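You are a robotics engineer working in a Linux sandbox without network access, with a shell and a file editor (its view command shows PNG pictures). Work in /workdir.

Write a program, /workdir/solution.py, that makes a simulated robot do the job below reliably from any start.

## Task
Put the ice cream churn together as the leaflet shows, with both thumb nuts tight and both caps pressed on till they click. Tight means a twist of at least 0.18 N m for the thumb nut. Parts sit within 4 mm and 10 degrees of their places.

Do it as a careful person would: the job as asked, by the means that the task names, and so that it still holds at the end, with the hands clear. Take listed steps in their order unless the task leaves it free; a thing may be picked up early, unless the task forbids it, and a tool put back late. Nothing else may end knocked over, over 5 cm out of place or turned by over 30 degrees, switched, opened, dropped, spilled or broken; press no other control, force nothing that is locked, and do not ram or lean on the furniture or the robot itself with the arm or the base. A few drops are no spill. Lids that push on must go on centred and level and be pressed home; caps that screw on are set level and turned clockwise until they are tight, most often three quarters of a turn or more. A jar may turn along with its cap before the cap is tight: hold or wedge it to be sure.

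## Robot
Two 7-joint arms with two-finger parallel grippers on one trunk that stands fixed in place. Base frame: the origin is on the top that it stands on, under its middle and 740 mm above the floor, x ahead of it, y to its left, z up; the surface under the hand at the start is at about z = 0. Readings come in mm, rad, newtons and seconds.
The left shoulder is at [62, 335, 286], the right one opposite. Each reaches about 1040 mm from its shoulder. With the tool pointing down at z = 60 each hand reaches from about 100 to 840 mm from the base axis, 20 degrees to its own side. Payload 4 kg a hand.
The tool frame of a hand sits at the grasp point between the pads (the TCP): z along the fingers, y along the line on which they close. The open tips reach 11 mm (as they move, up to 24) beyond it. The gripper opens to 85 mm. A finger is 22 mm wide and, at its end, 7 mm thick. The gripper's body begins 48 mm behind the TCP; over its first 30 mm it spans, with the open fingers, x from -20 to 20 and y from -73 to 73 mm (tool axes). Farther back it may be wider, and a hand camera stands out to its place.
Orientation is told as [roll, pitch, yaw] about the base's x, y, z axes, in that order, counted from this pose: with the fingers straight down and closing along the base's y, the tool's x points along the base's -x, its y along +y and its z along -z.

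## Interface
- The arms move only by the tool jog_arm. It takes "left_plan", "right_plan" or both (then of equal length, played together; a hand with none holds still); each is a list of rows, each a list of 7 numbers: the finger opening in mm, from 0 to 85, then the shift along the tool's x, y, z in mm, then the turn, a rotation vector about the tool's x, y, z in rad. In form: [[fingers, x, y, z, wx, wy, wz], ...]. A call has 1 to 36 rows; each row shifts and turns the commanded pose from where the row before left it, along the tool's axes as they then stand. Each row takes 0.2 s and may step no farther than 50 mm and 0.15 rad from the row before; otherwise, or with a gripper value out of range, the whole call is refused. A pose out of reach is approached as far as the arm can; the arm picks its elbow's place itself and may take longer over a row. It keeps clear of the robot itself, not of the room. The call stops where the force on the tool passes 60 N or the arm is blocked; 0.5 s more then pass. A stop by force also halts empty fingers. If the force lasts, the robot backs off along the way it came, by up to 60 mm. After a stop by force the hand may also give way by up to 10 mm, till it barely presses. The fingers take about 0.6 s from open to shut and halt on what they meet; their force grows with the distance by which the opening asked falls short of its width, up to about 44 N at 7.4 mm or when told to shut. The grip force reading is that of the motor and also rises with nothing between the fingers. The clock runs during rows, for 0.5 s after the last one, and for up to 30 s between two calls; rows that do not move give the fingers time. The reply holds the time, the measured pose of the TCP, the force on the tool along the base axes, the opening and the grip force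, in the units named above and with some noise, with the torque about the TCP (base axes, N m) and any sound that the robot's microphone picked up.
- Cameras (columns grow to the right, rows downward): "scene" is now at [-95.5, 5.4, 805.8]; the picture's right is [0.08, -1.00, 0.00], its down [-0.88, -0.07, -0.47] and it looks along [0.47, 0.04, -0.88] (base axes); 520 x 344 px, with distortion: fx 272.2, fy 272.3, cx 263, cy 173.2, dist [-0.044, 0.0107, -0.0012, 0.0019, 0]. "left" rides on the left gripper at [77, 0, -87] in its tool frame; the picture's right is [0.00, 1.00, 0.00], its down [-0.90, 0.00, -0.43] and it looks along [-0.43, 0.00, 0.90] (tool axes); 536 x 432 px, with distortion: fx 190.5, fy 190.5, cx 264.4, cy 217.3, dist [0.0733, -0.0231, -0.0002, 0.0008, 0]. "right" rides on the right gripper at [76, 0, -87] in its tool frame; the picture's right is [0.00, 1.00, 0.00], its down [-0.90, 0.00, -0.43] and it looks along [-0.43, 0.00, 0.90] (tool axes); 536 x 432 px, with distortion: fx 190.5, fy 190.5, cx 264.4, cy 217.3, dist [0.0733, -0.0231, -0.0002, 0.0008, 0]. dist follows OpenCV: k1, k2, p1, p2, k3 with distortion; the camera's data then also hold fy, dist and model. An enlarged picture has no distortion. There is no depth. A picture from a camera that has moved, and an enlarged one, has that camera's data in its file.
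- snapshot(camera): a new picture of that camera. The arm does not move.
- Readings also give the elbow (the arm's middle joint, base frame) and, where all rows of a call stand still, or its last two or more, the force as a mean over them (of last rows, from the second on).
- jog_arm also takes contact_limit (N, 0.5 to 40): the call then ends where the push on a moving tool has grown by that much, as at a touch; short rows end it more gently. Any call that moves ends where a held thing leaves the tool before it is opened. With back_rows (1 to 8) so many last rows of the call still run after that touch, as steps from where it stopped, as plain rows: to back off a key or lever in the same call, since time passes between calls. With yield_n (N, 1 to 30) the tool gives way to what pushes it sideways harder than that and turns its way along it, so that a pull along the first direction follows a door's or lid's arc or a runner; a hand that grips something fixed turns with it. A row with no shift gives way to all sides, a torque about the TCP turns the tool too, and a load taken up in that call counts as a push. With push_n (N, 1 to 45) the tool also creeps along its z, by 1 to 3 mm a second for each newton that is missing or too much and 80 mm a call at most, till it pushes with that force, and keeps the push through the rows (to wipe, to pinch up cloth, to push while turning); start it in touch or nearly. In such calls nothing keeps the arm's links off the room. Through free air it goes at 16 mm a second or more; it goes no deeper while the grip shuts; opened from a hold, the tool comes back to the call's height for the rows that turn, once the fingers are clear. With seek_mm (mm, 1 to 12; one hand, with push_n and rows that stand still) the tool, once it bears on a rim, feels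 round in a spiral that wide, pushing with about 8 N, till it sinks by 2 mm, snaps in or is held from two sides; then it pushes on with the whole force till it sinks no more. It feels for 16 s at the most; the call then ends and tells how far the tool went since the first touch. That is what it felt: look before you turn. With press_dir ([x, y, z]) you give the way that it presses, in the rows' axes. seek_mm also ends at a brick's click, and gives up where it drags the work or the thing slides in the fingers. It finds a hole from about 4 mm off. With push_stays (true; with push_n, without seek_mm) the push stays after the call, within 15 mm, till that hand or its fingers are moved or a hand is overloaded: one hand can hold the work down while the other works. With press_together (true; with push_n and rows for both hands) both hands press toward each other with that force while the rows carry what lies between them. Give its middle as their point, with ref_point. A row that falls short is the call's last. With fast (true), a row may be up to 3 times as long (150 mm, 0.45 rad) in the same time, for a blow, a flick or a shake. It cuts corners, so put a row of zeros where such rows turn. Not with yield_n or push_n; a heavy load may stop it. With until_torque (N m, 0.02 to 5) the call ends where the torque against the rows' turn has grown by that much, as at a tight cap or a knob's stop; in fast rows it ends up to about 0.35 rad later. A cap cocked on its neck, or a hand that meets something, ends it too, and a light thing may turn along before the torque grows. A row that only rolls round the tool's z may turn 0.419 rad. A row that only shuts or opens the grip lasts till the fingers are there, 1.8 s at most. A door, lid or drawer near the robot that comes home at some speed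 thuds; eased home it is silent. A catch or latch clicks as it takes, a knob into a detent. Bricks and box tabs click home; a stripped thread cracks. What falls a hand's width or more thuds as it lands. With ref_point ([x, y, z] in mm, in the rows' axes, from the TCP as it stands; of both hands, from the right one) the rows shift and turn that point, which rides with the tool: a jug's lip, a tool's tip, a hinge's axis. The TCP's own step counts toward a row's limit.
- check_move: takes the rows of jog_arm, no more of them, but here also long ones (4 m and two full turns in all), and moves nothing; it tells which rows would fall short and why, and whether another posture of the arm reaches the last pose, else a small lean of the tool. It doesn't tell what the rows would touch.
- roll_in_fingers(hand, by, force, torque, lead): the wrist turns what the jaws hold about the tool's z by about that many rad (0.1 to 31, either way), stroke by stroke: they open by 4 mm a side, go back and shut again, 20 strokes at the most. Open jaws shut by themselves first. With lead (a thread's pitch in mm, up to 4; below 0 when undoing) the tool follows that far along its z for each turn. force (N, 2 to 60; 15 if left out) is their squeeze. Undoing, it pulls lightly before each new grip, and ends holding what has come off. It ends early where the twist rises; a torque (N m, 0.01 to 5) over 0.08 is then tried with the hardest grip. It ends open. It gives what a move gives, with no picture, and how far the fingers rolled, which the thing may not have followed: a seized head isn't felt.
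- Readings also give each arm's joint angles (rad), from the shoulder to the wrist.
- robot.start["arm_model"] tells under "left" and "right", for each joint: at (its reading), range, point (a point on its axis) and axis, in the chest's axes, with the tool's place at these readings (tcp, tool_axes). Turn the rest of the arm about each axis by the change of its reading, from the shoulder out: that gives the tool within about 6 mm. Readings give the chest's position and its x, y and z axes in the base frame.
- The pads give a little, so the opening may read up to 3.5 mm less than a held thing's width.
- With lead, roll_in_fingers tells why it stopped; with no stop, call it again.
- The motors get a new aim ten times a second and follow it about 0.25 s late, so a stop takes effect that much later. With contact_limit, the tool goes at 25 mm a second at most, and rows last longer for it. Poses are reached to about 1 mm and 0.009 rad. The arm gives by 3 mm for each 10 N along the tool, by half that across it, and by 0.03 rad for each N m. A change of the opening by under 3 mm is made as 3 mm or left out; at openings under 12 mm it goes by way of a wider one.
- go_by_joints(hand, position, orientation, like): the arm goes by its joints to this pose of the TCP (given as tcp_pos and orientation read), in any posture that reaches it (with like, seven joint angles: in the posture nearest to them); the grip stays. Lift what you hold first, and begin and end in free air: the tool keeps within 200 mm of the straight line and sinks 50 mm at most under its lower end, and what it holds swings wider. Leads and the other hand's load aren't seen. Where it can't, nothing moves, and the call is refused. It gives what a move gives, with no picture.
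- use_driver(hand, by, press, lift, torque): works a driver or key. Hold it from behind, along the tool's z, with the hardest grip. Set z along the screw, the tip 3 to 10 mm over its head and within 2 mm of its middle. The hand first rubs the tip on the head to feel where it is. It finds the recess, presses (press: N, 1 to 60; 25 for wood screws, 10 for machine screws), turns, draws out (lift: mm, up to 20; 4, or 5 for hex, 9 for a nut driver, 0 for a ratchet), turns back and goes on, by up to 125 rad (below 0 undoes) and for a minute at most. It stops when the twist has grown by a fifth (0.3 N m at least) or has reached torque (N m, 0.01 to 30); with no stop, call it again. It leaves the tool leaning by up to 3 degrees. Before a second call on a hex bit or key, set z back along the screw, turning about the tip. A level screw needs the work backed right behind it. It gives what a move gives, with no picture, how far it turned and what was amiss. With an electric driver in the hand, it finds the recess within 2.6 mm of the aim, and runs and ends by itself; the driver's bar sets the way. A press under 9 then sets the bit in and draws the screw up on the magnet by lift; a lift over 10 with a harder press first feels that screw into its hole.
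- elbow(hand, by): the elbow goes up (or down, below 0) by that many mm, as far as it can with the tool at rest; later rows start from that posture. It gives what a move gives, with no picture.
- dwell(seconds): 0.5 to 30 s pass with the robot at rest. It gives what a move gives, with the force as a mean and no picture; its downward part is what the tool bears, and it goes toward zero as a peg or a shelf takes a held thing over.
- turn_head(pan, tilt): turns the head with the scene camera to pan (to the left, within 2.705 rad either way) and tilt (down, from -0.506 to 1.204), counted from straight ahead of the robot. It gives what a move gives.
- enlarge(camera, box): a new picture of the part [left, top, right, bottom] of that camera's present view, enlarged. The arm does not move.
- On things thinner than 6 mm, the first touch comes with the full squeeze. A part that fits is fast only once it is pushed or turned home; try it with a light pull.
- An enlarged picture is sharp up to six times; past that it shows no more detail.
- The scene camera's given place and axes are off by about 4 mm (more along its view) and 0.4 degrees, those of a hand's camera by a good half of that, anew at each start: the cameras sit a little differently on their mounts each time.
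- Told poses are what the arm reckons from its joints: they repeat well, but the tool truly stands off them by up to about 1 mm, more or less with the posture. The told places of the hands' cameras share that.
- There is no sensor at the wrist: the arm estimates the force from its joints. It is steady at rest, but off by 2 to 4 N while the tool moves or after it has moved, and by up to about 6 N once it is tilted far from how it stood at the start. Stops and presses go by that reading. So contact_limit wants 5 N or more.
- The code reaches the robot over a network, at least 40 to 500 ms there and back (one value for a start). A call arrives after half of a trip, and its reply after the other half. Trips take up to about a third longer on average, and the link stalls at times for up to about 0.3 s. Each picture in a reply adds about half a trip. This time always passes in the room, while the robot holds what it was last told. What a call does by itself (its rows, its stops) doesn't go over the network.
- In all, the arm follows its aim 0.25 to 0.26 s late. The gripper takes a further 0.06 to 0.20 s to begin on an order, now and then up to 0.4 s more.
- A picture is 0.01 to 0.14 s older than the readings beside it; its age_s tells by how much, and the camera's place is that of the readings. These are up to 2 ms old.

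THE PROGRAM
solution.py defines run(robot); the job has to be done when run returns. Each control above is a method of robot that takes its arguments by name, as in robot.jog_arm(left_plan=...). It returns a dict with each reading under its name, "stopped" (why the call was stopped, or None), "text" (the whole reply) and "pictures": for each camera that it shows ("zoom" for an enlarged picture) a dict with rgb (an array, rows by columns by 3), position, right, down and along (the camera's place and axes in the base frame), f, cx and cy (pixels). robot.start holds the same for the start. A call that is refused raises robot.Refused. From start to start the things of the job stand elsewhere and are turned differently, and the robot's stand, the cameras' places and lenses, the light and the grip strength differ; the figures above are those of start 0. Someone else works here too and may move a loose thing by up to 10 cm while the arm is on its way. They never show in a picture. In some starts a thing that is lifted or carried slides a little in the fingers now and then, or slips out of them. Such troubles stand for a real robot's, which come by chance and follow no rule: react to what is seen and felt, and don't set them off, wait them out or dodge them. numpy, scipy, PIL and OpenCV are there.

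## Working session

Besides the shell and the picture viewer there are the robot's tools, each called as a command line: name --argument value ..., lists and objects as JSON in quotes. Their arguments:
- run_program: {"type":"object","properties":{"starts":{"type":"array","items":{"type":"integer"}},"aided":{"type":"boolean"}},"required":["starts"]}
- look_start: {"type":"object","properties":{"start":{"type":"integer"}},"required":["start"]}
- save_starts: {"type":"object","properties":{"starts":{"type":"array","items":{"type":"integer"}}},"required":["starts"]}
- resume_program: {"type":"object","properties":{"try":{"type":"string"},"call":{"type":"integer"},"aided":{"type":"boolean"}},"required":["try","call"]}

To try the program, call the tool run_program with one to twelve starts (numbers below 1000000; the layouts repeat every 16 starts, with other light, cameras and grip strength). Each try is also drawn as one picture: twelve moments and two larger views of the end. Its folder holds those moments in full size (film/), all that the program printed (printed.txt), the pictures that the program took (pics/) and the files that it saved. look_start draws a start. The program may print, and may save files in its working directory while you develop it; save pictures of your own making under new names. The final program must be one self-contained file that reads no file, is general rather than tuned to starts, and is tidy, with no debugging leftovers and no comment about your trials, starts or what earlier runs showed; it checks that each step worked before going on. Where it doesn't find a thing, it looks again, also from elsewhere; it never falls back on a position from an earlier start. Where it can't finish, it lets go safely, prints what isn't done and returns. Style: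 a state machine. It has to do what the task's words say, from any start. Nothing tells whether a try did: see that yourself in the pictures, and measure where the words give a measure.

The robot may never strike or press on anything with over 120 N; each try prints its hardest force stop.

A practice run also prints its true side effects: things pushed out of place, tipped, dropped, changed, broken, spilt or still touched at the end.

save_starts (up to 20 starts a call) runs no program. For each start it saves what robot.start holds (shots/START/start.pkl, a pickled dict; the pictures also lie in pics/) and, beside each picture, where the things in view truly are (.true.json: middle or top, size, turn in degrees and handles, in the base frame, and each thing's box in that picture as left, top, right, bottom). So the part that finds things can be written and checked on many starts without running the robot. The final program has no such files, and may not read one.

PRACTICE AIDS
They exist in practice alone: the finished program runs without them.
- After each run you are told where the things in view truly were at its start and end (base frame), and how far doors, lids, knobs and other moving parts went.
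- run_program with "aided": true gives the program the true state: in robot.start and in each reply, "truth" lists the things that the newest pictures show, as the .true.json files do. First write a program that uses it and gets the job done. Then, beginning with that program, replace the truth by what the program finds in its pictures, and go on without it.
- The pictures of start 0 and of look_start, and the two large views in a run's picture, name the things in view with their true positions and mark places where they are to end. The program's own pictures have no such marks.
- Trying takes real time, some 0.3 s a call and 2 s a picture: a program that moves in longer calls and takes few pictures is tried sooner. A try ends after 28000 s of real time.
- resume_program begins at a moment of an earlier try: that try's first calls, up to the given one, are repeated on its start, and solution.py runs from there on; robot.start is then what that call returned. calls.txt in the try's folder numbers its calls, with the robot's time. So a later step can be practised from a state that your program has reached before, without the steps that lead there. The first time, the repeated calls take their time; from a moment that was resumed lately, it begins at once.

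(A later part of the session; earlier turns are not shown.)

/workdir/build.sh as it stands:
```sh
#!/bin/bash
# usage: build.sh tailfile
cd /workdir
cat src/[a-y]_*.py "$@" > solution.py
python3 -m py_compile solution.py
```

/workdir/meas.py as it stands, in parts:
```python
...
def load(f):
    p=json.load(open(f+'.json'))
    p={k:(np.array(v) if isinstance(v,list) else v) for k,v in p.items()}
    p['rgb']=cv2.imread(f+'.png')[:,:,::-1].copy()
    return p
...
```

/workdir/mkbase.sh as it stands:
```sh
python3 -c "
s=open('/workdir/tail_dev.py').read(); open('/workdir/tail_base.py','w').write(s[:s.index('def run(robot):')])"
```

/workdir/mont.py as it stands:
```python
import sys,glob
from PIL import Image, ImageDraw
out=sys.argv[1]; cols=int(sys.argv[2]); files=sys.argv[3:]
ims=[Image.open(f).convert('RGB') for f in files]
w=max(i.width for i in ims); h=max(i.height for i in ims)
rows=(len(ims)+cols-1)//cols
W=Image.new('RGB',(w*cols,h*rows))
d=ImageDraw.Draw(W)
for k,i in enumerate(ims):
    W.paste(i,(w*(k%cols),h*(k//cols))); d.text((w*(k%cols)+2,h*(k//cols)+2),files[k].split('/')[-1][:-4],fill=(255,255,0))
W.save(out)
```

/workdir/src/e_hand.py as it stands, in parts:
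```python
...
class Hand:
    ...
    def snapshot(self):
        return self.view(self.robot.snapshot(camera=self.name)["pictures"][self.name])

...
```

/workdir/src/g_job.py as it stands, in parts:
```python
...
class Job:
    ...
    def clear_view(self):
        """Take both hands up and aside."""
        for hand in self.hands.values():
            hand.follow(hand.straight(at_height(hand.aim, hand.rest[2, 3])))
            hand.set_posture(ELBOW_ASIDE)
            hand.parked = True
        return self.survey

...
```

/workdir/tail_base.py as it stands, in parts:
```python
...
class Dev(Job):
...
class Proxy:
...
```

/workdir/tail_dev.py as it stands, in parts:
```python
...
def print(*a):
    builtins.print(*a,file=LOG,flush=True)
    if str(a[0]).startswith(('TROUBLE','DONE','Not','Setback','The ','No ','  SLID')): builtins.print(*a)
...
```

```bash
cd /workdir && ls runs/030_start19 | head -20 && grep -n -B3 -A3 "Setback" runs/030_start19/log.txt runs/030_start24/log.txt | cut -c1-330 | head -60; tail -32 runs/030_start19/log.txt | cut -c1-250
```

```text
calls.txt
film
film.png
fit000.jpg
fit001.jpg
fit002.jpg
fit003.jpg
fit003b.jpg
fit004.jpg
fit005.jpg
fit006.jpg
fit007.jpg
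fit008.jpg
fit009.jpg
fit010.jpg
fit011.jpg
fit012.jpg
fit013.jpg
fit014.jpg
fit015.jpg
runs/030_start19/log.txt-132-gap 21.8 force [-0.9 -0.4  1.7] tool [-0.05 -0.38 -0.58]
runs/030_start19/log.txt-133-[72] held shaft cap 0.5 at [381.   48.8  -0. ] -50.9 moved [-0.2  0.   0. ] [-0.1  0.3  0. ] | true-mine [-1.   0.2  0. ] yaw -81.0 tilt 0 z [0.0, 18.0]
runs/030_start19/log.txt-134-    * 403 stopped in row 7 (left hand): the held thing left the tool; the commanded pose is now the measured one
runs/030_start19/log.txt:135:Setback: the shaft cap slipped out of the left hand.
runs/030_start19/log.txt-136-Note: search shaft cap last at [381.  49.  44.] -> [([423.0, 13.0, 11.0], -130.0, 90, [-4.0, 27.0])] tub [242. 133.] call 406
runs/030_start19/log.txt-137-Note: skipped shaft cap
runs/030_start19/log.txt-138-PLAN crank grip left effort 2.4 polar [  0.06 515.99  37.82  -0.04   0.  ] spot None call 406 t 1127.1
--
runs/030_start24/log.txt-74-gap 25.5 force [0.9 0.6 0.3] tool [ 0.   -0.12  0.08]
runs/030_start24/log.txt-75-[48] held collar 0.75 at [ 131.1 -707.3   -0.1] -73.2 moved [-0.1  0.1 -0. ] [ 0.  -0.2 -0. ] | true-mine [-1.1  0.3  0.1] yaw -178.0 tilt 0 z [0.0, 8.0]
runs/030_start24/log.txt-76-    * 327 heard: thud | stopped in row 20 (right hand): the held thing left the tool; the commanded pose is now the measured one
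runs/030_start24/log.txt:77:Setback: the collar slipped out of the right hand.
runs/030_start24/log.txt-78-Note: search bearing collar last at [ 307. -421.  210.] -> [([219.0, -442.0, 4.0], -58.0, 180, [0.0, 8.0])] tub [ 209. -209.] call 330
runs/030_start24/log.txt-79-Note: skipped bearing collar
runs/030_start24/log.txt-80-PLAN thumb nut left effort 4.5 polar [ -1.02 595.    26.97   0.81   0.  ] spot None call 330 t 612.1
--
runs/030_start24/log.txt-83-gap 25.5 force [-1.1 -0.7  1.8] tool [-0.2   0.03  0.79]
runs/030_start24/log.txt-84-[51] held thumb nut 0.69 at [ 377.2 -172.2    0. ] -11.8 moved [-0.1 -0.1  0. ] [ 0.1  0.3 -0. ] | true-mine [-0.3  0.2 -0. ] yaw 63.0 tilt 0 z [0.0, 16.0]
runs/030_start24/log.txt-85-    * 350 heard: thud | stopped in row 6 (left hand): the held thing left the tool; the commanded pose is now the measured one
runs/030_start24/log.txt:86:Setback: the thumb nut slipped out of the left hand.
runs/030_start24/log.txt-87-Note: search thumb nut last at [ 377. -172.  197.] -> [([336.0, -5.0, 8.0], 65.0, 0, [0.0, 16.0])] tub [ 209. -209.] call 353
runs/030_start24/log.txt-88-PLAN thumb nut left effort 3.3 polar [ -0.89 434.68  26.97  -0.07   0.  ] spot None call 353 t 653.4
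runs/030_start24/log.txt-89-[52] locate thumb nut 0.87 at [335.9  -5.3   0. ] 65.0 moved [-0.3 -0.   0. ] [ 0.  0. -0.] | true-mine [ 0.1  0.3 -0. ] yaw 65.0 tilt 0 z [0.0, 16.0]
  down True off seat [ 0.1 -0.1  0.2] force [-1.   0.4  2.6]
  press shaft cap 14 [-1.6 -1.1 13.6] [ 1.98 -1.37 -7.96] 0
  press shaft cap 24 [-1.6  1.6 26.1] [ 0.98 -2.17 -8.46] 0
  press shaft cap 34 [-5.5  2.4 33.6] [ 2.08 -2.07 -8.26] 0
  press shaft cap 45 [-5.9  5.6 45.2] [ 1.98 -2.07 -8.66] 0
  press shaft cap 45 [-4.6  4.8 44.7] [ 1.98 -1.97 -8.36] 0
  press shaft cap 14 [-1.1 -0.4 13.8] [ 1.38 -1.37 -8.16] 0
  press shaft cap 24 [-2.   2.4 23.8] [ 1.78 -2.27 -8.26] 0
  press shaft cap 34 [-2.8  3.  34.6] [ 1.78 -2.17 -8.56] 0
  press shaft cap 45 [-5.6  4.7 45.2] [ 2.18 -2.57 -8.76] 0
  press shaft cap 45 [-6.3  4.8 44.2] [ 1.78 -2.17 -8.46] 0
  press shaft cap 14 [-2.8 -0.1 16.2] [ 1.68 -1.57 -8.26] 0
  press shaft cap 24 [-1.3  0.5 23.7] [ 2.08 -1.97 -8.46] 0
  press shaft cap 34 [-3.1  3.4 32.2] [ 1.78 -2.17 -8.46] 0
  press shaft cap 45 [-5.   5.9 44.9] [ 2.38 -2.37 -8.46] 0
  press shaft cap 45 [-3.5  5.9 43.2] [ 2.18 -2.27 -8.46] 0
  press shaft cap 14 [ 1.4  1.4 13.7] [ 1.28 -1.67 -8.36] 0
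  press shaft cap 24 [-1.3  1.3 25.2] [ 1.58 -2.57 -8.16] 0
  press shaft cap 34 [-3.7  2.3 34.2] [ 2.08 -2.07 -8.36] 0
  press shaft cap 45 [-5.5  5.8 45. ] [ 1.98 -2.47 -8.46] 0
  press shaft cap 45 [-5.8  5.2 46.7] [ 2.28 -2.47 -8.56] 0
  press shaft cap 14 [-1.2 -0.2 15.1] [ 2.18 -1.67 -8.36] 0
  press shaft cap 24 [-2.5  0.4 22.4] [ 2.38 -1.87 -8.46] 0
  press shaft cap 34 [-4.4  3.1 33.9] [ 1.38 -2.37 -8.46] 0
  press shaft cap 45 [-5.8  5.3 44.9] [ 1.98 -2.47 -8.36] 0
  press shaft cap 45 [-5.6  4.4 44.9] [ 2.38 -2.07 -8.76] 0
  press shaft cap 14 [-0.8 -0.2 15.2] [ 1.78 -1.97 -8.46] 0
  press shaft cap 24 [-3.   1.8 26.1] [ 2.18 -1.97 -8.46] 0
  press shaft cap 34 [-3.3  1.4 33.7] [ 1.58 -2.17 -8.36] 0
  press shaft cap 45 [-5.8  5.3 47. ] [ 1.28 -2.07 -8.26] 0
  press shaft cap 45 [-4.2  4.2 45.3] [ 2.18 -2.27 -8.26] 0
Not done: grip cap.
```

```bash
cd /workdir && head -14 runs/030_start21/log.txt | cut -c1-250; echo ...; grep -n -A40 "PLAN dasher" runs/030_start21/log.txt | tail -48 | cut -c1-230
```

```text
parts 14 leaflet 0
    posture 21 left [-0.05 -0.04 -0.93  1.94 -0.04  1.23  0.83]
    posture 25 left [-0.23 -0.06 -1.09  1.94 -0.05  1.22 -0.63]
    posture 29 left [-0.45 -0.11 -1.24  1.94 -0.1   1.23 -2.  ]
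calibrated left [-0.95 -0.15  0.    0.19 -1.37 -1.48 -0.    0.    0.  ] [-1.01 -0.21  0.   -0.19 -2.68 -1.45 -0.01  0.    0.  ] 0.92289865
    posture 37 right [ 0.7   0.54 -1.04  1.05  0.47  1.77  1.86]
calibrated right [ 0.97  0.47  0.01 -1.75  0.69 -1.09  0.   -0.    0.  ] [ 1.02  0.5   0.   -1.66  0.7  -1.16  0.   -0.    0.  ] 0.8709362
PLAN cream can left effort 2.1 polar [ -1.41 448.18 106.48  -0.39   0.  ] spot None call 54 t 93.2
[0] locate cream can 0.81 at [ 176.7 -117.    -0. ] 167.0 moved [ 0.5 -0.9 -0. ] [-0.  0. -0.] | true-mine [ 0.3 -1.   0. ] yaw 167.0 tilt 0 z [0.0, 106.0]
[1] locate cream can 0.78 at [ 176.6 -117.1   -0.1] 167.0 moved [ 0.1  0.1 -0.1] [-0.  0.  0.] | true-mine [ 0.4 -0.9  0.1] yaw 167.0 tilt 0 z [0.0, 106.0]
gap 4.4 force [-2.   1.3  2.5] tool [ 0.18  0.1  -0.4 ]
[2] held cream can 0.85 at [ 177.3 -116.6   -0.1] -102.9 moved [-0.6  0.1 -0. ] [-0.   0.5 -0. ] | true-mine [-0.1 -1.   0.1] yaw 166.0 tilt 0 z [0.0, 106.0]
[3] locate tub 0.94 at [220.7 105.9  -0. ] -22.9 moved [-1.2 -0.9 -0. ] [-0.   0.  -0.2] | true-mine [1.3 0.1 0. ] yaw -23.0 tilt 0 z [0.0, 162.0]
[4] held cream can 0.81 at [228.4 195.5 210.4] -23.1 moved [ 0.2 -0.5 -0.2] [-0.3 -0.  -0. ] | true-mine [0.5 0.1 0.6] yaw -114.0 tilt 1 z [210.0, 318.0]
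...
60:PLAN dasher left effort 5.9 polar [ -1.39 594.61 166.2   -0.18   0.2 ] spot None call 178 t 233.9
61-[21] locate dasher 0.24 at [ 165.1 -257.3   -0. ] 94.9 moved [-7.3 -0.1 -0. ] [0.  0.  4.9] | true-mine [-0.1  7.3  0. ] yaw 90.0 tilt 0 z [0.0, 167.0]
62-Note: search dasher shaft last at [ 165. -250.    0.] -> [([165.0, -250.0, 83.0], 90.0, 0, [0.0, 167.0])] tub [221. 106.] call 184
63:PLAN dasher left effort 5.9 polar [ -1.39 594.61 166.2   -0.18   0.2 ] spot None call 184 t 238.1
64-[22] locate dasher 0.36 at [ 165.4 -258.1    0. ] 94.6 moved [-8.1 -0.4  0. ] [ 0.  -0.   4.6] | true-mine [-0.4  8.1 -0. ] yaw 90.0 tilt 0 z [0.0, 167.0]
65:PLAN dasher left effort 3.9 polar [ -1.39 602.85 164.5   -0.1   -0.  ] spot None call 188 t 239.9
66-[23] locate dasher 0.69 at [ 164.  -249.6   -0. ] 92.2 moved [ 8.6  0.7 -0. ] [-0.  -0.  -2.4] | true-mine [ 1.  -0.4  0. ] yaw 90.0 tilt 0 z [0.0, 167.0]
67:PLAN dasher left effort 5.8 polar [ -1.39 594.05 166.19  -0.14   0.2 ] spot None call 192 t 243.4
68-[24] locate dasher 0.76 at [ 164.  -249.1   -0. ] 89.8 moved [ 0.6 -0.  -0. ] [-0.  -0.  -2.3] | true-mine [ 1.  -0.9  0. ] yaw 90.0 tilt 0 z [0.0, 167.0]
69-[25] locate dasher 0.79 at [ 164.  -249.3   -0. ] 90.1 moved [-0.2 -0.  -0. ] [-0.  -0.   0.3] | true-mine [ 1.  -0.7  0. ] yaw 90.0 tilt 0 z [0.0, 167.0]
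70-gap 4.8 force [-1.1  1.   3.3] tool [ 0.21 -0.44 -0.46]
71-[26] held dasher 0.75 at [ 164.4 -248.6   -0.1] -89.9 moved [-0.7 -0.2 -0.1] [0.  0.1 0. ] | true-mine [ 0.8 -1.1  0.1] yaw 90.0 tilt 0 z [0.0, 167.0]
72-[27] locate cream can 0.71 at [220.  105.5  12. ] -22.9 moved [-0.5 -0.6  0. ] [ 0.  0. -0.] | true-mine [ 2.  -0.5 -0. ] yaw -114.0 tilt 0 z [12.0, 118.0]
73-[28] held dasher 0.82 at [236.2 138.1 141.6] -23.3 moved [0.5 0.4 0.3] [ 0.1 -0.1 -0.1] | true-mine [ 1.  -0.1  0.4] yaw 157.0 tilt 1 z [141.0, 308.0]
74-[29] held dasher 0.81 at [219.4 105.6  48.3] -22.8 moved [-0.2  0.  -0.1] [0.  0.1 0. ] | true-mine [ 1.  -0.4 -0.3] yaw 157.0 tilt 0 z [48.0, 215.0]
75-  down True off seat [-0.2  0.6  0.3] force [-2.1  0.4  1.6]
76-[30] seated dasher 0.92 at [220.5 106.2  14.6] -22.8 moved [ 0.1  0.9 -1.4] [ 0.1 -0.   0.1] | true-mine [ 1.6 -1.1  1.4] yaw 157.0 tilt 0 z [16.0, 183.0]
77-PLAN scraper left effort 7.7 polar [ -1.22 620.26  88.54  -0.35   0.  ] spot None call 223 t 291.6
78-[31] locate scraper 0.68 at [ 268.5 -250.    22. ] 89.7 moved [-0.   1.5  0. ] [-0.   0.  -0.3] | true-mine [1.5 0.  0.5] yaw 90.0 tilt 0 z [22.0, 79.0]
79-[32] locate scraper 0.72 at [ 268.6 -250.4   22. ] 89.9 moved [-0.3 -0.2  0. ] [-0.   0.   0.3] | true-mine [1.4 0.4 0.5] yaw 90.0 tilt 0 z [22.0, 79.0]
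80-gap 12.0 force [-0.3 -0.7  1.4] tool [-0.14 -0.15  0.31]
81-[33] held scraper 0.58 at [ 268.2 -250.5   22.1] -90.2 moved [ 0.2 -0.4  0. ] [-0.2 -0.3  0. ] | true-mine [1.7 0.4 0.4] yaw 90.0 tilt 0 z [22.0, 79.0]
82-[34] locate dasher 0.82 at [221.  105.6  16. ] -22.8 moved [ 0.8  0.5 -0. ] [ 0.1 -0.   0.1] | true-mine [ 1.1 -0.4 -0. ] yaw 157.0 tilt 0 z [16.0, 183.0]
83-[35] held scraper 0.7 at [234.8 136.9 142.3] -22.9 moved [-1.   0.1 -0.4] [0.1 0.7 0. ] | true-mine [0.9 0.3 0.2] yaw 157.0 tilt 0 z [142.0, 200.0]
84-[36] held scraper 0.64 at [252.   92.6 106.6] -22.9 moved [1.4 0.  0.5] [ 0.  -1.2 -0. ] | true-mine [-0.4  0.2 -0.1] yaw 157.0 tilt 1 z [106.0, 164.0]
85-  down True off seat [-0.5  0.3  0.6] force [-1.2 -1.7  1.6]
86-[37] seated scraper 0.82 at [250.3  93.7  51. ] -23.1 moved [-0.3  0.6  1. ] [ 0.1  0.3 -0.3] | true-mine [ 0.5 -0.6 -1.5] yaw 157.0 tilt 0 z [50.0, 107.0]
87-PLAN scraper left effort 7.5 polar [ -1.14 643.14  88.54  -0.43   0.  ] spot None call 260 t 351.5
88-[38] locate scraper 0.64 at [ 328.8 -250.3   22. ] 89.7 moved [-0.3  1.2  0. ] [-0.  -0.  -0.3] | true-mine [1.2 0.3 0.5] yaw 90.0 tilt 0 z [22.0, 79.0]
89-[39] locate scraper 0.49 at [ 328.6 -249.9   22. ] 89.6 moved [ 0.3  0.1 -0. ] [-0.  -0.  -0.1] | true-mine [ 1.4 -0.   0.5] yaw 90.0 tilt 0 z [22.0, 79.0]
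90-gap 12.0 force [-2.6 -0.6  2.1] tool [0.18 0.35 0.06]
91-[40] held scraper 0.48 at [ 328.4 -249.9   22. ] -90.1 moved [-0.  -0.4 -0. ] [-0.3  0.4 -0.1] | true-mine [1.5 0.3 0.5] yaw 90.0 tilt 0 z [22.0, 79.0]
92-[41] locate dasher 0.8 at [220.2 105.7  16. ] -22.8 moved [-0.7 -0.2  0. ] [-0.1  0.4 -0. ] | true-mine [ 1.3  0.6 -0. ] yaw 157.0 tilt 0 z [16.0, 183.0]
93-[42] held scraper 0.74 at [184.7 180.1 143. ] -22.6 moved [0.4 0.  0.6] [0.1 0.1 0. ] | true-mine [ 0.3 -0.  -0.5] yaw 157.0 tilt 1 z [142.0, 199.0]
94-[43] held scraper 0.66 at [191.2 117.7 106.9] -22.6 moved [0.3 0.1 0.4] [ 0.1 -0.   0. ] | true-mine [-0.2 -0.6 -1.4] yaw 157.0 tilt 1 z [106.0, 163.0]
95-  SLID scraper 0.27729633 0.54910386 [-11.17   4.59   8.71]
96-[44] held scraper 0.55 at [180.2 122.2  84.8] -22.5 moved [-12.   -0.    8.6] [-0.1  7.7  0.1] | true-mine [  7.3  -3.6 -10. ] yaw 157.0 tilt 1 z [75.0, 132.0]
97-  down True off seat [-11.    4.3  34.6] force [-2.  -0.1  1.7]
98-  SLID scraper 0.17871097 0.29698583 [ 26.9  -11.05  12.56]
99-[45] held scraper 0.3 at [207.8 111.4  72.4] -22.7 moved [26.7  0.1 16.5] [  0.1 -22.6  -0.1] | true-mine [ -9.   3. -22.] yaw 157.0 tilt 1 z [49.0, 107.0]
100-  down True off seat [16.6 -6.5 22.2] force [-1.7 -0.4  1.4]
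101-The scraper did not go in.
102-[46] locate dasher 0.76 at [221.  105.6  16. ] -22.5 moved [0.8 0.2 0. ] [ 0.  -0.1  0.3] | true-mine [ 0.6 -0.4 -0. ] yaw 158.0 tilt 0 z [16.0, 183.0]
103-  SLID scraper 0.15750308 0.41601336 [-6.85  2.95  4.36]
104-[47] held scraper 0.42 at [178.2 183.4 145.4] -23.0 moved [-7.6  0.   4.4] [ 0.2 -8.2 -0. ] | true-mine [ -2.4   1.  -22.6] yaw 157.0 tilt 14 z [121.0, 182.0]
105-The scraper did not go in.
106-[48] locate dasher 0.72 at [221.3 105.8  16. ] -22.4 moved [ 0.1  0.3 -0. ] [ 0.1 -0.   0.1] | true-mine [ 0.5 -0.5 -0. ] yaw 158.0 tilt 0 z [16.0, 183.0]
107-[49] held scraper 0.26 at [185.1 180.8 141.9] -22.8 moved [-0.2  0.1 -0.1] [-0.1  0.5 -0. ] | true-mine [-14.3   6.4 -14.4] yaw 158.0 tilt 51 z [129.0, 182.0]
```

```bash
cd /workdir && grep -A32 "PLAN scraper" runs/030_start17/log.txt | head -52 | cut -c1-210; echo; grep -A22 "PLAN dasher" runs/030_start22/log.txt | head -24 | cut -c1-210
```

```text
PLAN scraper left effort 8.2 polar [ -1.41 563.33  88.54   2.2    0.  ] spot None call 126 t 220.2
[14] locate scraper 0.71 at [ 155.1 -226.9   22. ] 45.4 moved [-1.2  0.   0. ] [ 0.  -0.   0.4] | true-mine [0.9 0.9 0.5] yaw 45.0 tilt 0 z [22.0, 79.0]
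[15] locate scraper 0.59 at [ 155.1 -226.9   22.1] 46.0 moved [-0.1 -0.   0. ] [-0.   0.   0.6] | true-mine [0.9 0.9 0.4] yaw 45.0 tilt 0 z [22.0, 79.0]
gap 12.0 force [ 0.4 -0.9  0.6] tool [ 0.4   0.07 -0.4 ]
[16] held scraper 0.52 at [ 155.6 -226.6   22.1] 45.8 moved [ 0.6 -0.   0. ] [ 0.4 -0.4  0. ] | true-mine [0.4 0.9 0.4] yaw 45.0 tilt 1 z [22.0, 79.0]
[17] locate dasher 0.83 at [359.4  15.4  15.9] -58.2 moved [0.4 0.4 0. ] [ 0.2 -0.5  0.1] | true-mine [0.2 1.  0.1] yaw 121.0 tilt 0 z [16.0, 183.0]
[18] held scraper 0.55 at [389.7  32.1 141.3] -58.3 moved [ 0.6 -0.   0.3] [ 0.1 -0.5  0.1] | true-mine [ 0.5  0.8 -2.8] yaw -59.0 tilt 1 z [139.0, 196.0]
[19] held scraper 0.53 at [376.1 -12.  106.6] -58.2 moved [1.1 0.1 0.1] [ 0.1 -1.4  0.1] | true-mine [ 0.4  1.4 -3.1] yaw -59.0 tilt 1 z [104.0, 161.0]
  SLID scraper 0.38577637 0.564973 [-3.31  5.75 -6.95]
[20] held scraper 0.56 at [372.8  -5.5  89.6] -58.1 moved [-6.7  0.2 -6.9] [ 0.   3.4 -0. ] | true-mine [ 2.5 -3.2  3.9] yaw -59.0 tilt 2 z [93.0, 151.0]
  down True off seat [-2.9  5.8 39.5] force [0.4 0.8 0.8]
[21] held scraper 0.59 at [372.1  -5.2  89.3] -58.0 moved [-1.2  0.1 -0.3] [0.1 0.9 0. ] | true-mine [ 2.9 -3.   4.3] yaw -58.0 tilt 2 z [93.0, 151.0]
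  down True off seat [-3.5  6.1 39.1] force [ 0.4 -0.5  2. ]
The scraper did not go in.
[22] locate dasher 0.6 at [360.9  13.4  15.9] -59.1 moved [ 2.4  0.2 -0. ] [ 0.2  0.9 -0.9] | true-mine [0.3 1.3 0.1] yaw 120.0 tilt 2 z [14.0, 184.0]
  SLID scraper 0.4613873 0.6865498 [ 2.21 -4.2   3.83]
[23] held scraper 0.69 at [391.9  28.8 144.6] -58.2 moved [ 4.7 -0.3  3.8] [-0.2 -2.2 -0. ] | true-mine [1.5 0.2 0.9] yaw -59.0 tilt 2 z [145.0, 203.0]
[24] held scraper 0.55 at [377.8 -15.7 106. ] -59.1 moved [1.3 0.  0.9] [ 0.  -0.7 -0. ] | true-mine [0.3 0.5 0.5] yaw -60.0 tilt 1 z [106.0, 163.0]
[25] held scraper 0.51 at [376.9 -15.4  94.8] -59.1 moved [0.7 0.  0.3] [ 0.  -0.4  0. ] | true-mine [ 1.   1.1 -0.3] yaw -60.0 tilt 1 z [94.0, 152.0]
  down True off seat [-0.2 -0.6 45.1] force [-1.  -0.4  1.6]
[26] held scraper 0.49 at [377.7 -15.   95. ] -59.1 moved [0.2 0.  0.1] [ 0.  -0.1  0. ] | true-mine [ 0.5  0.9 -0.5] yaw -60.0 tilt 1 z [94.0, 152.0]
  down True off seat [ 0.6 -0.3 45.3] force [ 1.  -0.7 -0.4]
The scraper did not go in.
[27] locate dasher 0.71 at [358.2  16.1  15.8] -57.6 moved [-3.7 -0.9 -0. ] [-0.4 -0.7  1.4] | true-mine [ 1.  -0.5  0.2] yaw 121.0 tilt 0 z [16.0, 183.0]
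[28] held scraper 0.57 at [330.7  -7.  141.6] -59.0 moved [ 0.2 -0.2  0.1] [-0.2 -0.1  0. ] | true-mine [ 0.1  0.9 -0.1] yaw -60.0 tilt 2 z [141.0, 199.0]
[29] held scraper 0.59 at [375.   -8.6 106.3] -57.8 moved [-0.3  0.  -0.2] [0.  0.2 0. ] | true-mine [-0.   1.6  0.2] yaw -58.0 tilt 2 z [106.0, 163.0]
[30] held scraper 0.7 at [374.6  -8.2  93.4] -57.8 moved [-0.9  0.  -0.5] [ 0.1  0.6 -0. ] | true-mine [1.1 0.5 0.1] yaw -58.0 tilt 2 z [93.0, 151.0]
  down True off seat [-0.6  0.9 43.4] force [-0.2 -0.5 -0.6]
[31] held scraper 0.66 at [374.3  -8.2  93.5] -57.8 moved [-1.1 -0.   0.1] [-0.   1.5 -0. ] | true-mine [1.2 1.  0. ] yaw -58.0 tilt 2 z [93.0, 151.0]
  down True off seat [-1.   0.9 43.5] force [-0.4 -0.3 -0.1]
The scraper did not go in.
[32] locate dasher 0.64 at [359.6  13.1  15.8] -58.6 moved [ 3.4 -0.5 -0. ] [ 0.2  0.5 -1. ] | true-mine [0.6 0.4 0.2] yaw 121.0 tilt 2 z [14.0, 184.0]
[33] held scraper 0.74 at [388.2  33.6 142.1] -57.5 moved [ 0.5 -0.1  0.5] [-0.1 -0.2  0. ] | true-mine [0.8 1.3 0.4] yaw -58.0 tilt 1 z [142.0, 199.0]
--
PLAN scraper left effort 7.5 polar [ -1.36 613.43  88.54   2.14   0.  ] spot None call 224 t 353.4
[36] locate scraper 0.66 at [ 197.3 -269.4   22. ] 45.4 moved [-0.7  0.2  0. ] [ 0.  -0.   0.4] | true-mine [0.7 0.4 0.5] yaw 45.0 tilt 0 z [22.0, 79.0]
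[37] locate scraper 0.64 at [ 197.9 -269.3   22.1] 45.5 moved [ 0.4 -0.3  0.1] [ 0.  -0.   0.1] | true-mine [0.1 0.3 0.4] yaw 45.0 tilt 0 z [22.0, 79.0]
gap 12.0 force [0.4 1.3 0.3] tool [ 0.25  0.37 -0.32]
[38] held scraper 0.6 at [ 198.  -269.8   22.1] 45.4 moved [-0.2 -0.   0. ] [ 0.3 -0.5  0. ] | true-mine [0.1 0.8 0.4] yaw 45.0 tilt 0 z [23.0, 80.0]
[39] locate dasher 0.54 at [359.3  13.7  15.9] -61.8 moved [-0.7  0.1  0. ] [-0.1  0.6 -3.1] | true-mine [0.2 1.4 0.1] yaw 118.0 tilt 2 z [15.0, 184.0]
[40] held scraper 0.7 at [373.8  95.1 140.2] -58.4 moved [-0.4  0.  -0. ] [0.1 0.4 0. ] | true-mine [1.3 0.  1.3] yaw -59.0 tilt 0 z [141.0, 198.0]
[41] held scraper 0.67 at [345.1  40.5 106.1] -61.8 moved [0.5 0.  0.3] [ 0.1 -0.3  0.1] | true-mine [0.8 0.3 0.4] yaw -62.0 tilt 0 z [107.0, 164.0]
  down True off seat [-2.   1.1 -0.1] force [-1.   2.2  1. ]
[42] seated scraper 0.65 at [343.2  39.8  50.1] -61.8 moved [ 0.2 -1.7 -0.2] [ 0.3  0.1 -0.1] | true-mine [-1.1  3.4  0.4] yaw -62.0 tilt 0 z [50.0, 107.0]
PLAN lid left effort 2.6 polar [ -1.19 586.5   36.15  -0.91   0.  ] spot None call 255 t 402.7
[43] locate lid 0.77 at [ 284.2 -215.3    0. ] 150.0 moved [0.6 0.7 0. ] [-0.  0. -0.] | true-mine [0.8 0.3 0.5] yaw 150.0 tilt 0 z [0.0, 25.0]
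[44] locate lid 0.7 at [ 283.6 -215.2    0.1] 150.0 moved [0.5 0.2 0.1] [-0.  0. -0.] | true-mine [1.4 0.2 0.4] yaw 150.0 tilt 0 z [0.0, 25.0]
gap 30.0 force [ 0.2  1.  -0.3] tool [-0.34 -0.78  0.08]
[45] held lid 0.66 at [ 283.8 -215.     0.1] -120.0 moved [-0.2 -0.3  0. ] [-0.2  0.5  0. ] | true-mine [0.3 0.1 0.4] yaw 150.0 tilt 0 z [0.0, 25.0]
[46] locate dasher 0.76 at [358.4  15.2  15.8] -58.5 moved [-1.8 -0.  -0. ] [ 0.1 -0.7  3.3] | true-mine [0.7 1.1 0.2] yaw 121.0 tilt 0 z [16.0, 183.0]
[47] held lid 0.69 at [380.   71.6 201. ] -46.8 moved [-0.1 -0.  -0.1] [-0.   0.1  0. ] | true-mine [0.9 0.4 0.5] yaw -137.0 tilt 1 z [201.0, 227.0]
[48] held lid 0.74 at [357.5  14.3 192.7] -43.8 moved [0.1 0.  0.1] [-0.  -0.1 -0. ] | true-mine [ 1.4  0.6 -0.2] yaw -134.0 tilt 1 z [192.0, 219.0]

PLAN dasher right effort 5.2 polar [  1.2  143.08 166.2    0.37  -0.2 ] spot None call 120 t 257.2
[10] locate dasher 0.71 at [ 115.4 -199.6    0. ] 89.9 moved [ 0.4 -0.4  0. ] [ 0.  -0.  -0.1] | true-mine [-0.4 -0.4 -0. ] yaw 90.0 tilt 0 z [0.0, 167.0]
[11] locate dasher 0.75 at [ 115.5 -199.1    0. ] 90.1 moved [ 0.4 -0.1  0. ] [ 0.  -0.   0.2] | true-mine [-0.5 -0.9 -0. ] yaw 90.0 tilt 0 z [0.0, 167.0]
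gap 4.7 force [ 0.4  0.6 -0.8] tool [ 0.06 -0.56  0.96]
[12] held dasher 0.79 at [ 115.7 -198.6    0.1] 90.1 moved [ 0.6 -0.6  0.1] [-0.2 -0.3 -0.1] | true-mine [-0.7 -1.1 -0.1] yaw 90.0 tilt 0 z [0.0, 167.0]
    posture 139 right [ 0.9   0.65 -0.96  1.22  0.48  1.72 -0.16]
[13] locate cream can 0.9 at [150.8 135.   11.9] -87.3 moved [ 0.  -0.2 -0.1] [-0.  0.  0.] | true-mine [ 0.2 -1.   0.1] yaw 153.0 tilt 0 z [12.0, 118.0]
[14] held dasher 0.69 at [150.1 108.8 140.9] 92.8 moved [3.1 0.5 0.1] [ 0.1 -1.1  0. ] | true-mine [ 0.3 -2.2 -3.9] yaw 93.0 tilt 0 z [136.0, 303.0]
The dasher did not go in.
[15] locate cream can 0.9 at [150.6 136.6  11.8] -87.3 moved [-1.7 -0.1 -0.1] [-0.  0.  0.] | true-mine [ 0.4 -0.6  0.2] yaw 154.0 tilt 0 z [12.0, 118.0]
  SLID dasher 0.42245406 0.83322114 [  1.71 -39.19   3.56]
[16] held dasher 0.83 at [154.5  64.  146.2] 92.8 moved [-39.3   0.2   3.3] [ 0.1 15.8  0. ] | true-mine [-0.3 -1.2 -0.9] yaw 93.0 tilt 16 z [132.0, 317.0]
[17] held dasher 0.75 at [150.6 138.6  49.1] 92.8 moved [ 1.9  0.3 -0.4] [ 0.2 -0.8 -0.1] | true-mine [-0.6 -1.3 -1.1] yaw 93.0 tilt 0 z [47.0, 214.0]
  down True off seat [0.1 0.5 1.9] force [ 0.9 -0.8  0.1]
[18] seated dasher 0.77 at [150.9 137.1  17.1] 92.8 moved [ 0.5 -0.4  1.2] [0.  0.  0.1] | true-mine [ 0.1 -1.1 -1.1] yaw 93.0 tilt 0 z [16.0, 183.0]
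PLAN scraper right effort 8.3 polar [  0.55 253.    88.54   1.02   0.  ] spot None call 172 t 358.4
[19] locate scraper 0.72 at [ 280.9 -199.2   22. ] 90.1 moved [ 0.8 -0.9  0. ] [ 0.  -0.   0.1] | true-mine [-0.9 -0.8  0.5] yaw 90.0 tilt 0 z [22.0, 79.0]
[20] locate scraper 0.67 at [ 281.1 -198.8   22.1] 89.7 moved [ 0.4 -0.2  0. ] [-0.  -0.  -0.4] | true-mine [-1.1 -1.2  0.4] yaw 90.0 tilt 0 z [22.0, 79.0]
gap 11.9 force [ 0.8 -0.2  0.4] tool [-0.38 -0.39  0.61]
[21] held scraper 0.6 at [ 281.3 -198.6   22.1] 89.7 moved [ 0.3 -0.4 -0. ] [-0.1  0.  -0. ] | true-mine [-1.2 -1.5  0.4] yaw 89.0 tilt 0 z [22.0, 79.0]
    * 188 heard: thud | stopped in row 17 (right hand): the held thing left the tool; the commanded pose is now the measured one
Setback: the scraper slipped out of the right hand.
Note: search wooden scraper last at [227.  33. 211.] -> [([186.0, 17.0, 6.0], -73.0, 90, [0.0, 12.0])] tub [151. 135.] call 191
```

```bash
cd /workdir/runs && python3 ../mont.py /workdir/m.png 3 030_start21/fit043.jpg 030_start21/fit044.jpg 030_start21/fit045.jpg 030_start21/fit021.jpg 030_start21/fit024.jpg 030_start21/fit049.jpg
```

```text
(no output)
```

View /workdir/m.png

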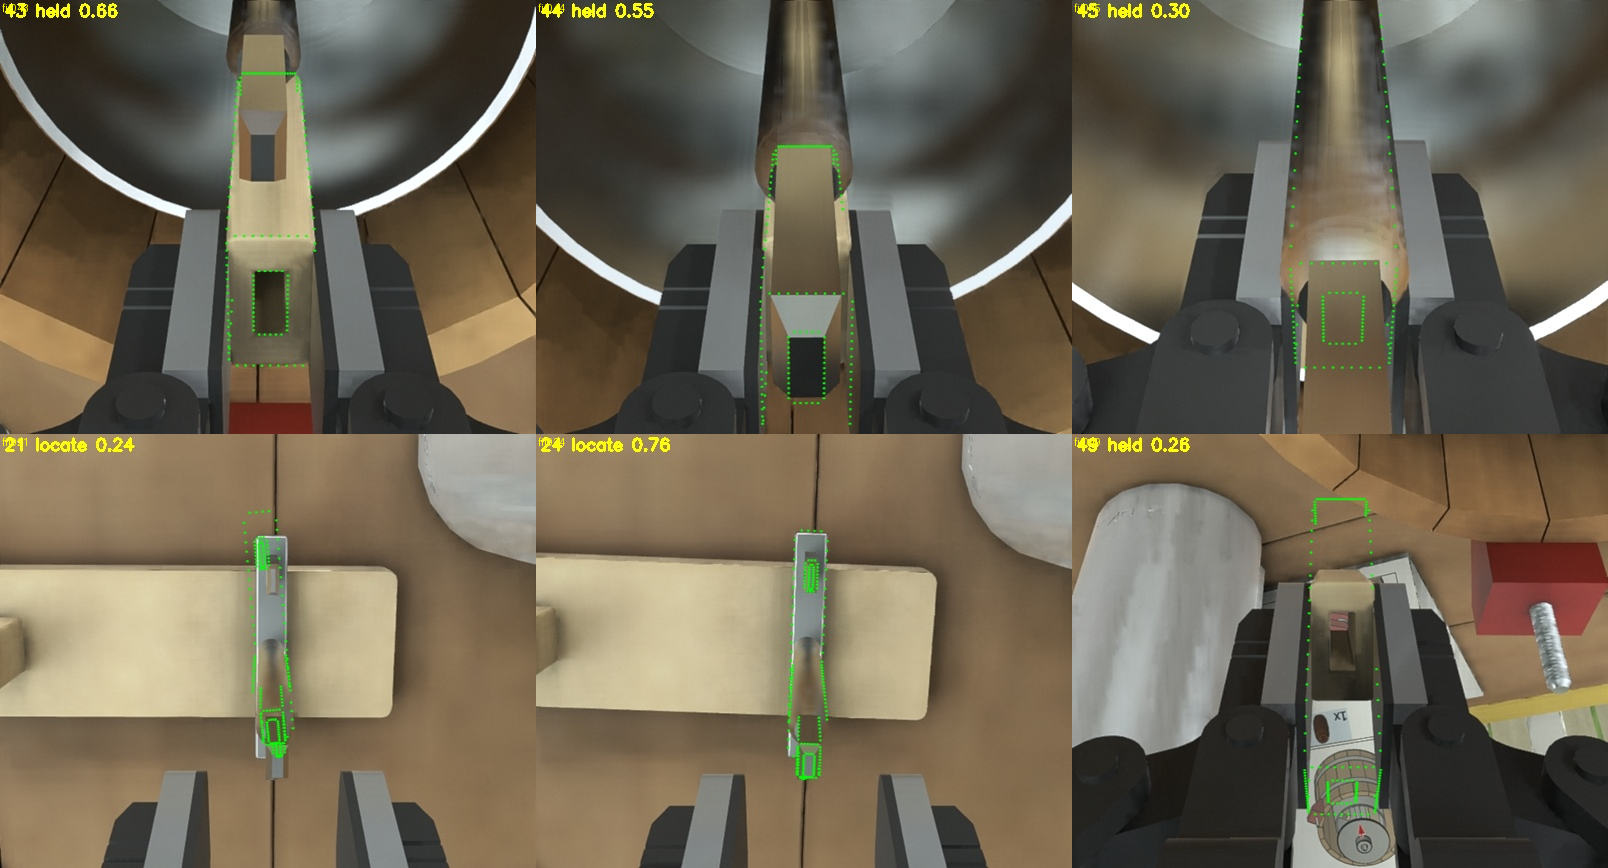

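```bash
cd /workdir && python3 mont.py m.png 3 shots/1/pics/000_scene.png shots/6/pics/000_scene.png shots/11/pics/000_scene.png shots/1/pics/000_left.png shots/6/pics/000_left.png shots/11/pics/000_right.png; ls runs/030_start19/pics | head -12; cat runs/030_start19/pics/001_*.json | head -50 | tr -d ' \n' | cut -c1-900; python3 -c "
import json;print(json.load(open('shots/1/pics/000_scene.true.json'))['things'][:2])"
```

```text
000_left.json
000_left.png
000_right.json
000_right.png
000_scene.json
000_scene.png
008_scene.json
008_scene.png
010_scene.json
010_scene.png
012_scene.json
012_scene.png
[{'name': 'churn tub', 'centre': [359.0, 17.0, 81.0], 'size': [226.0, 176.0, 162.0], 'yaw': -59.0, 'tilt': 0, 'foot_top_z': [0.0, 162.0], 'box': [214, 128, 283, 191]}, {'name': 'cream can', 'centre': [151.0, -57.0, 53.0], 'size': [100.0, 100.0, 106.0], 'yaw': -47.0, 'tilt': 0, 'foot_top_z': [0.0, 106.0], 'box': [260, 200, 297, 244]}]cat: 'runs/030_start19/pics/001_*.json': No such file or directory
```

View /workdir/m.png

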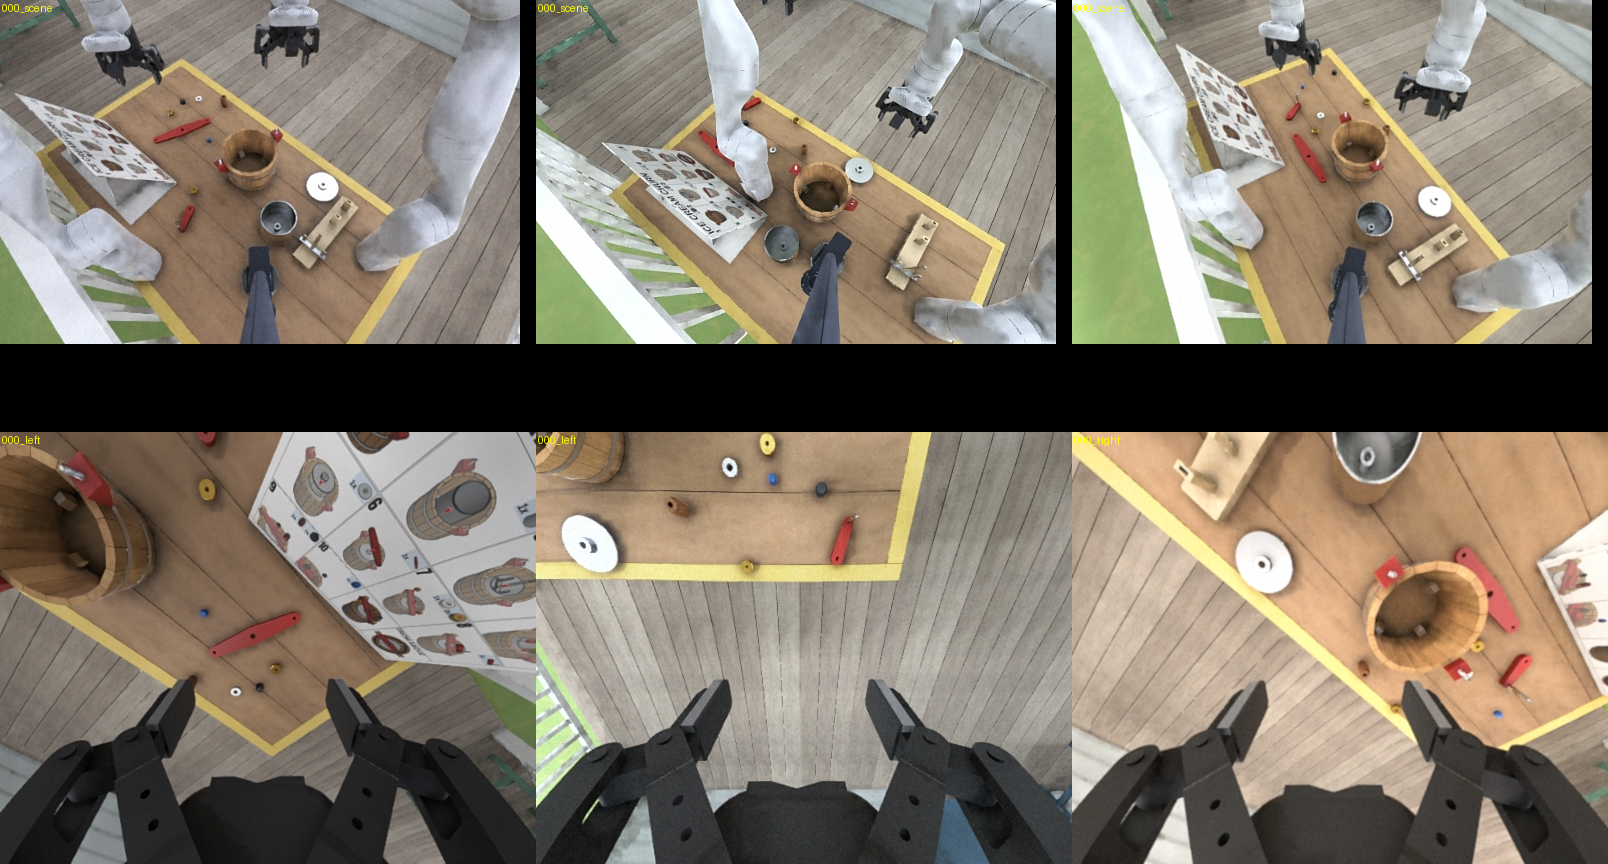

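```bash
cd /workdir && ./mkbase.sh && cat > tail_x.py <<'E'
def run(robot):
    P=Proxy(robot); job=Dev(P); out={'start':{k:v for k,v in robot.start.items() if k!='pictures'},'views':[],'truth':list(robot.start['truth'])}
    job.clear_view()
    def rec(cam,tiles):
        r=robot.snapshot(camera=cam); pic=r['pictures'][cam]; out['truth']+=r['truth']
        H,W=pic['rgb'].shape[:2]; zs=[]
        for i in range(3 if tiles else 0):
            for j in range(3):
                if cam!='scene' and i==2: continue
                box=[int(max(0,j*W/3-4)),int(max(0,i*H/3-3)),int(min(W,(j+1)*W/3+4)),int(min(H,(i+1)*H/3+3))]
                zs.append((box,robot.enlarge(camera=cam,box=box)['pictures']['zoom']))
        out['views'].append(dict(cam=cam,pic=pic,zooms=zs,reply={k:v for k,v in r.items() if k!='pictures'}))
    for pan in (0,0.7,-0.7):
        robot.turn_head(pan=pan,tilt=1.1); rec('scene',True)
    robot.turn_head(pan=0,tilt=1.1)
    for n in ('left','right'): rec(n,True)
    pickle.dump(out,open('survey.pkl','wb'))
E
./build.sh tail_base.py tail_x.py
```

```text
bash: ./mkbase.sh: Permission denied
```

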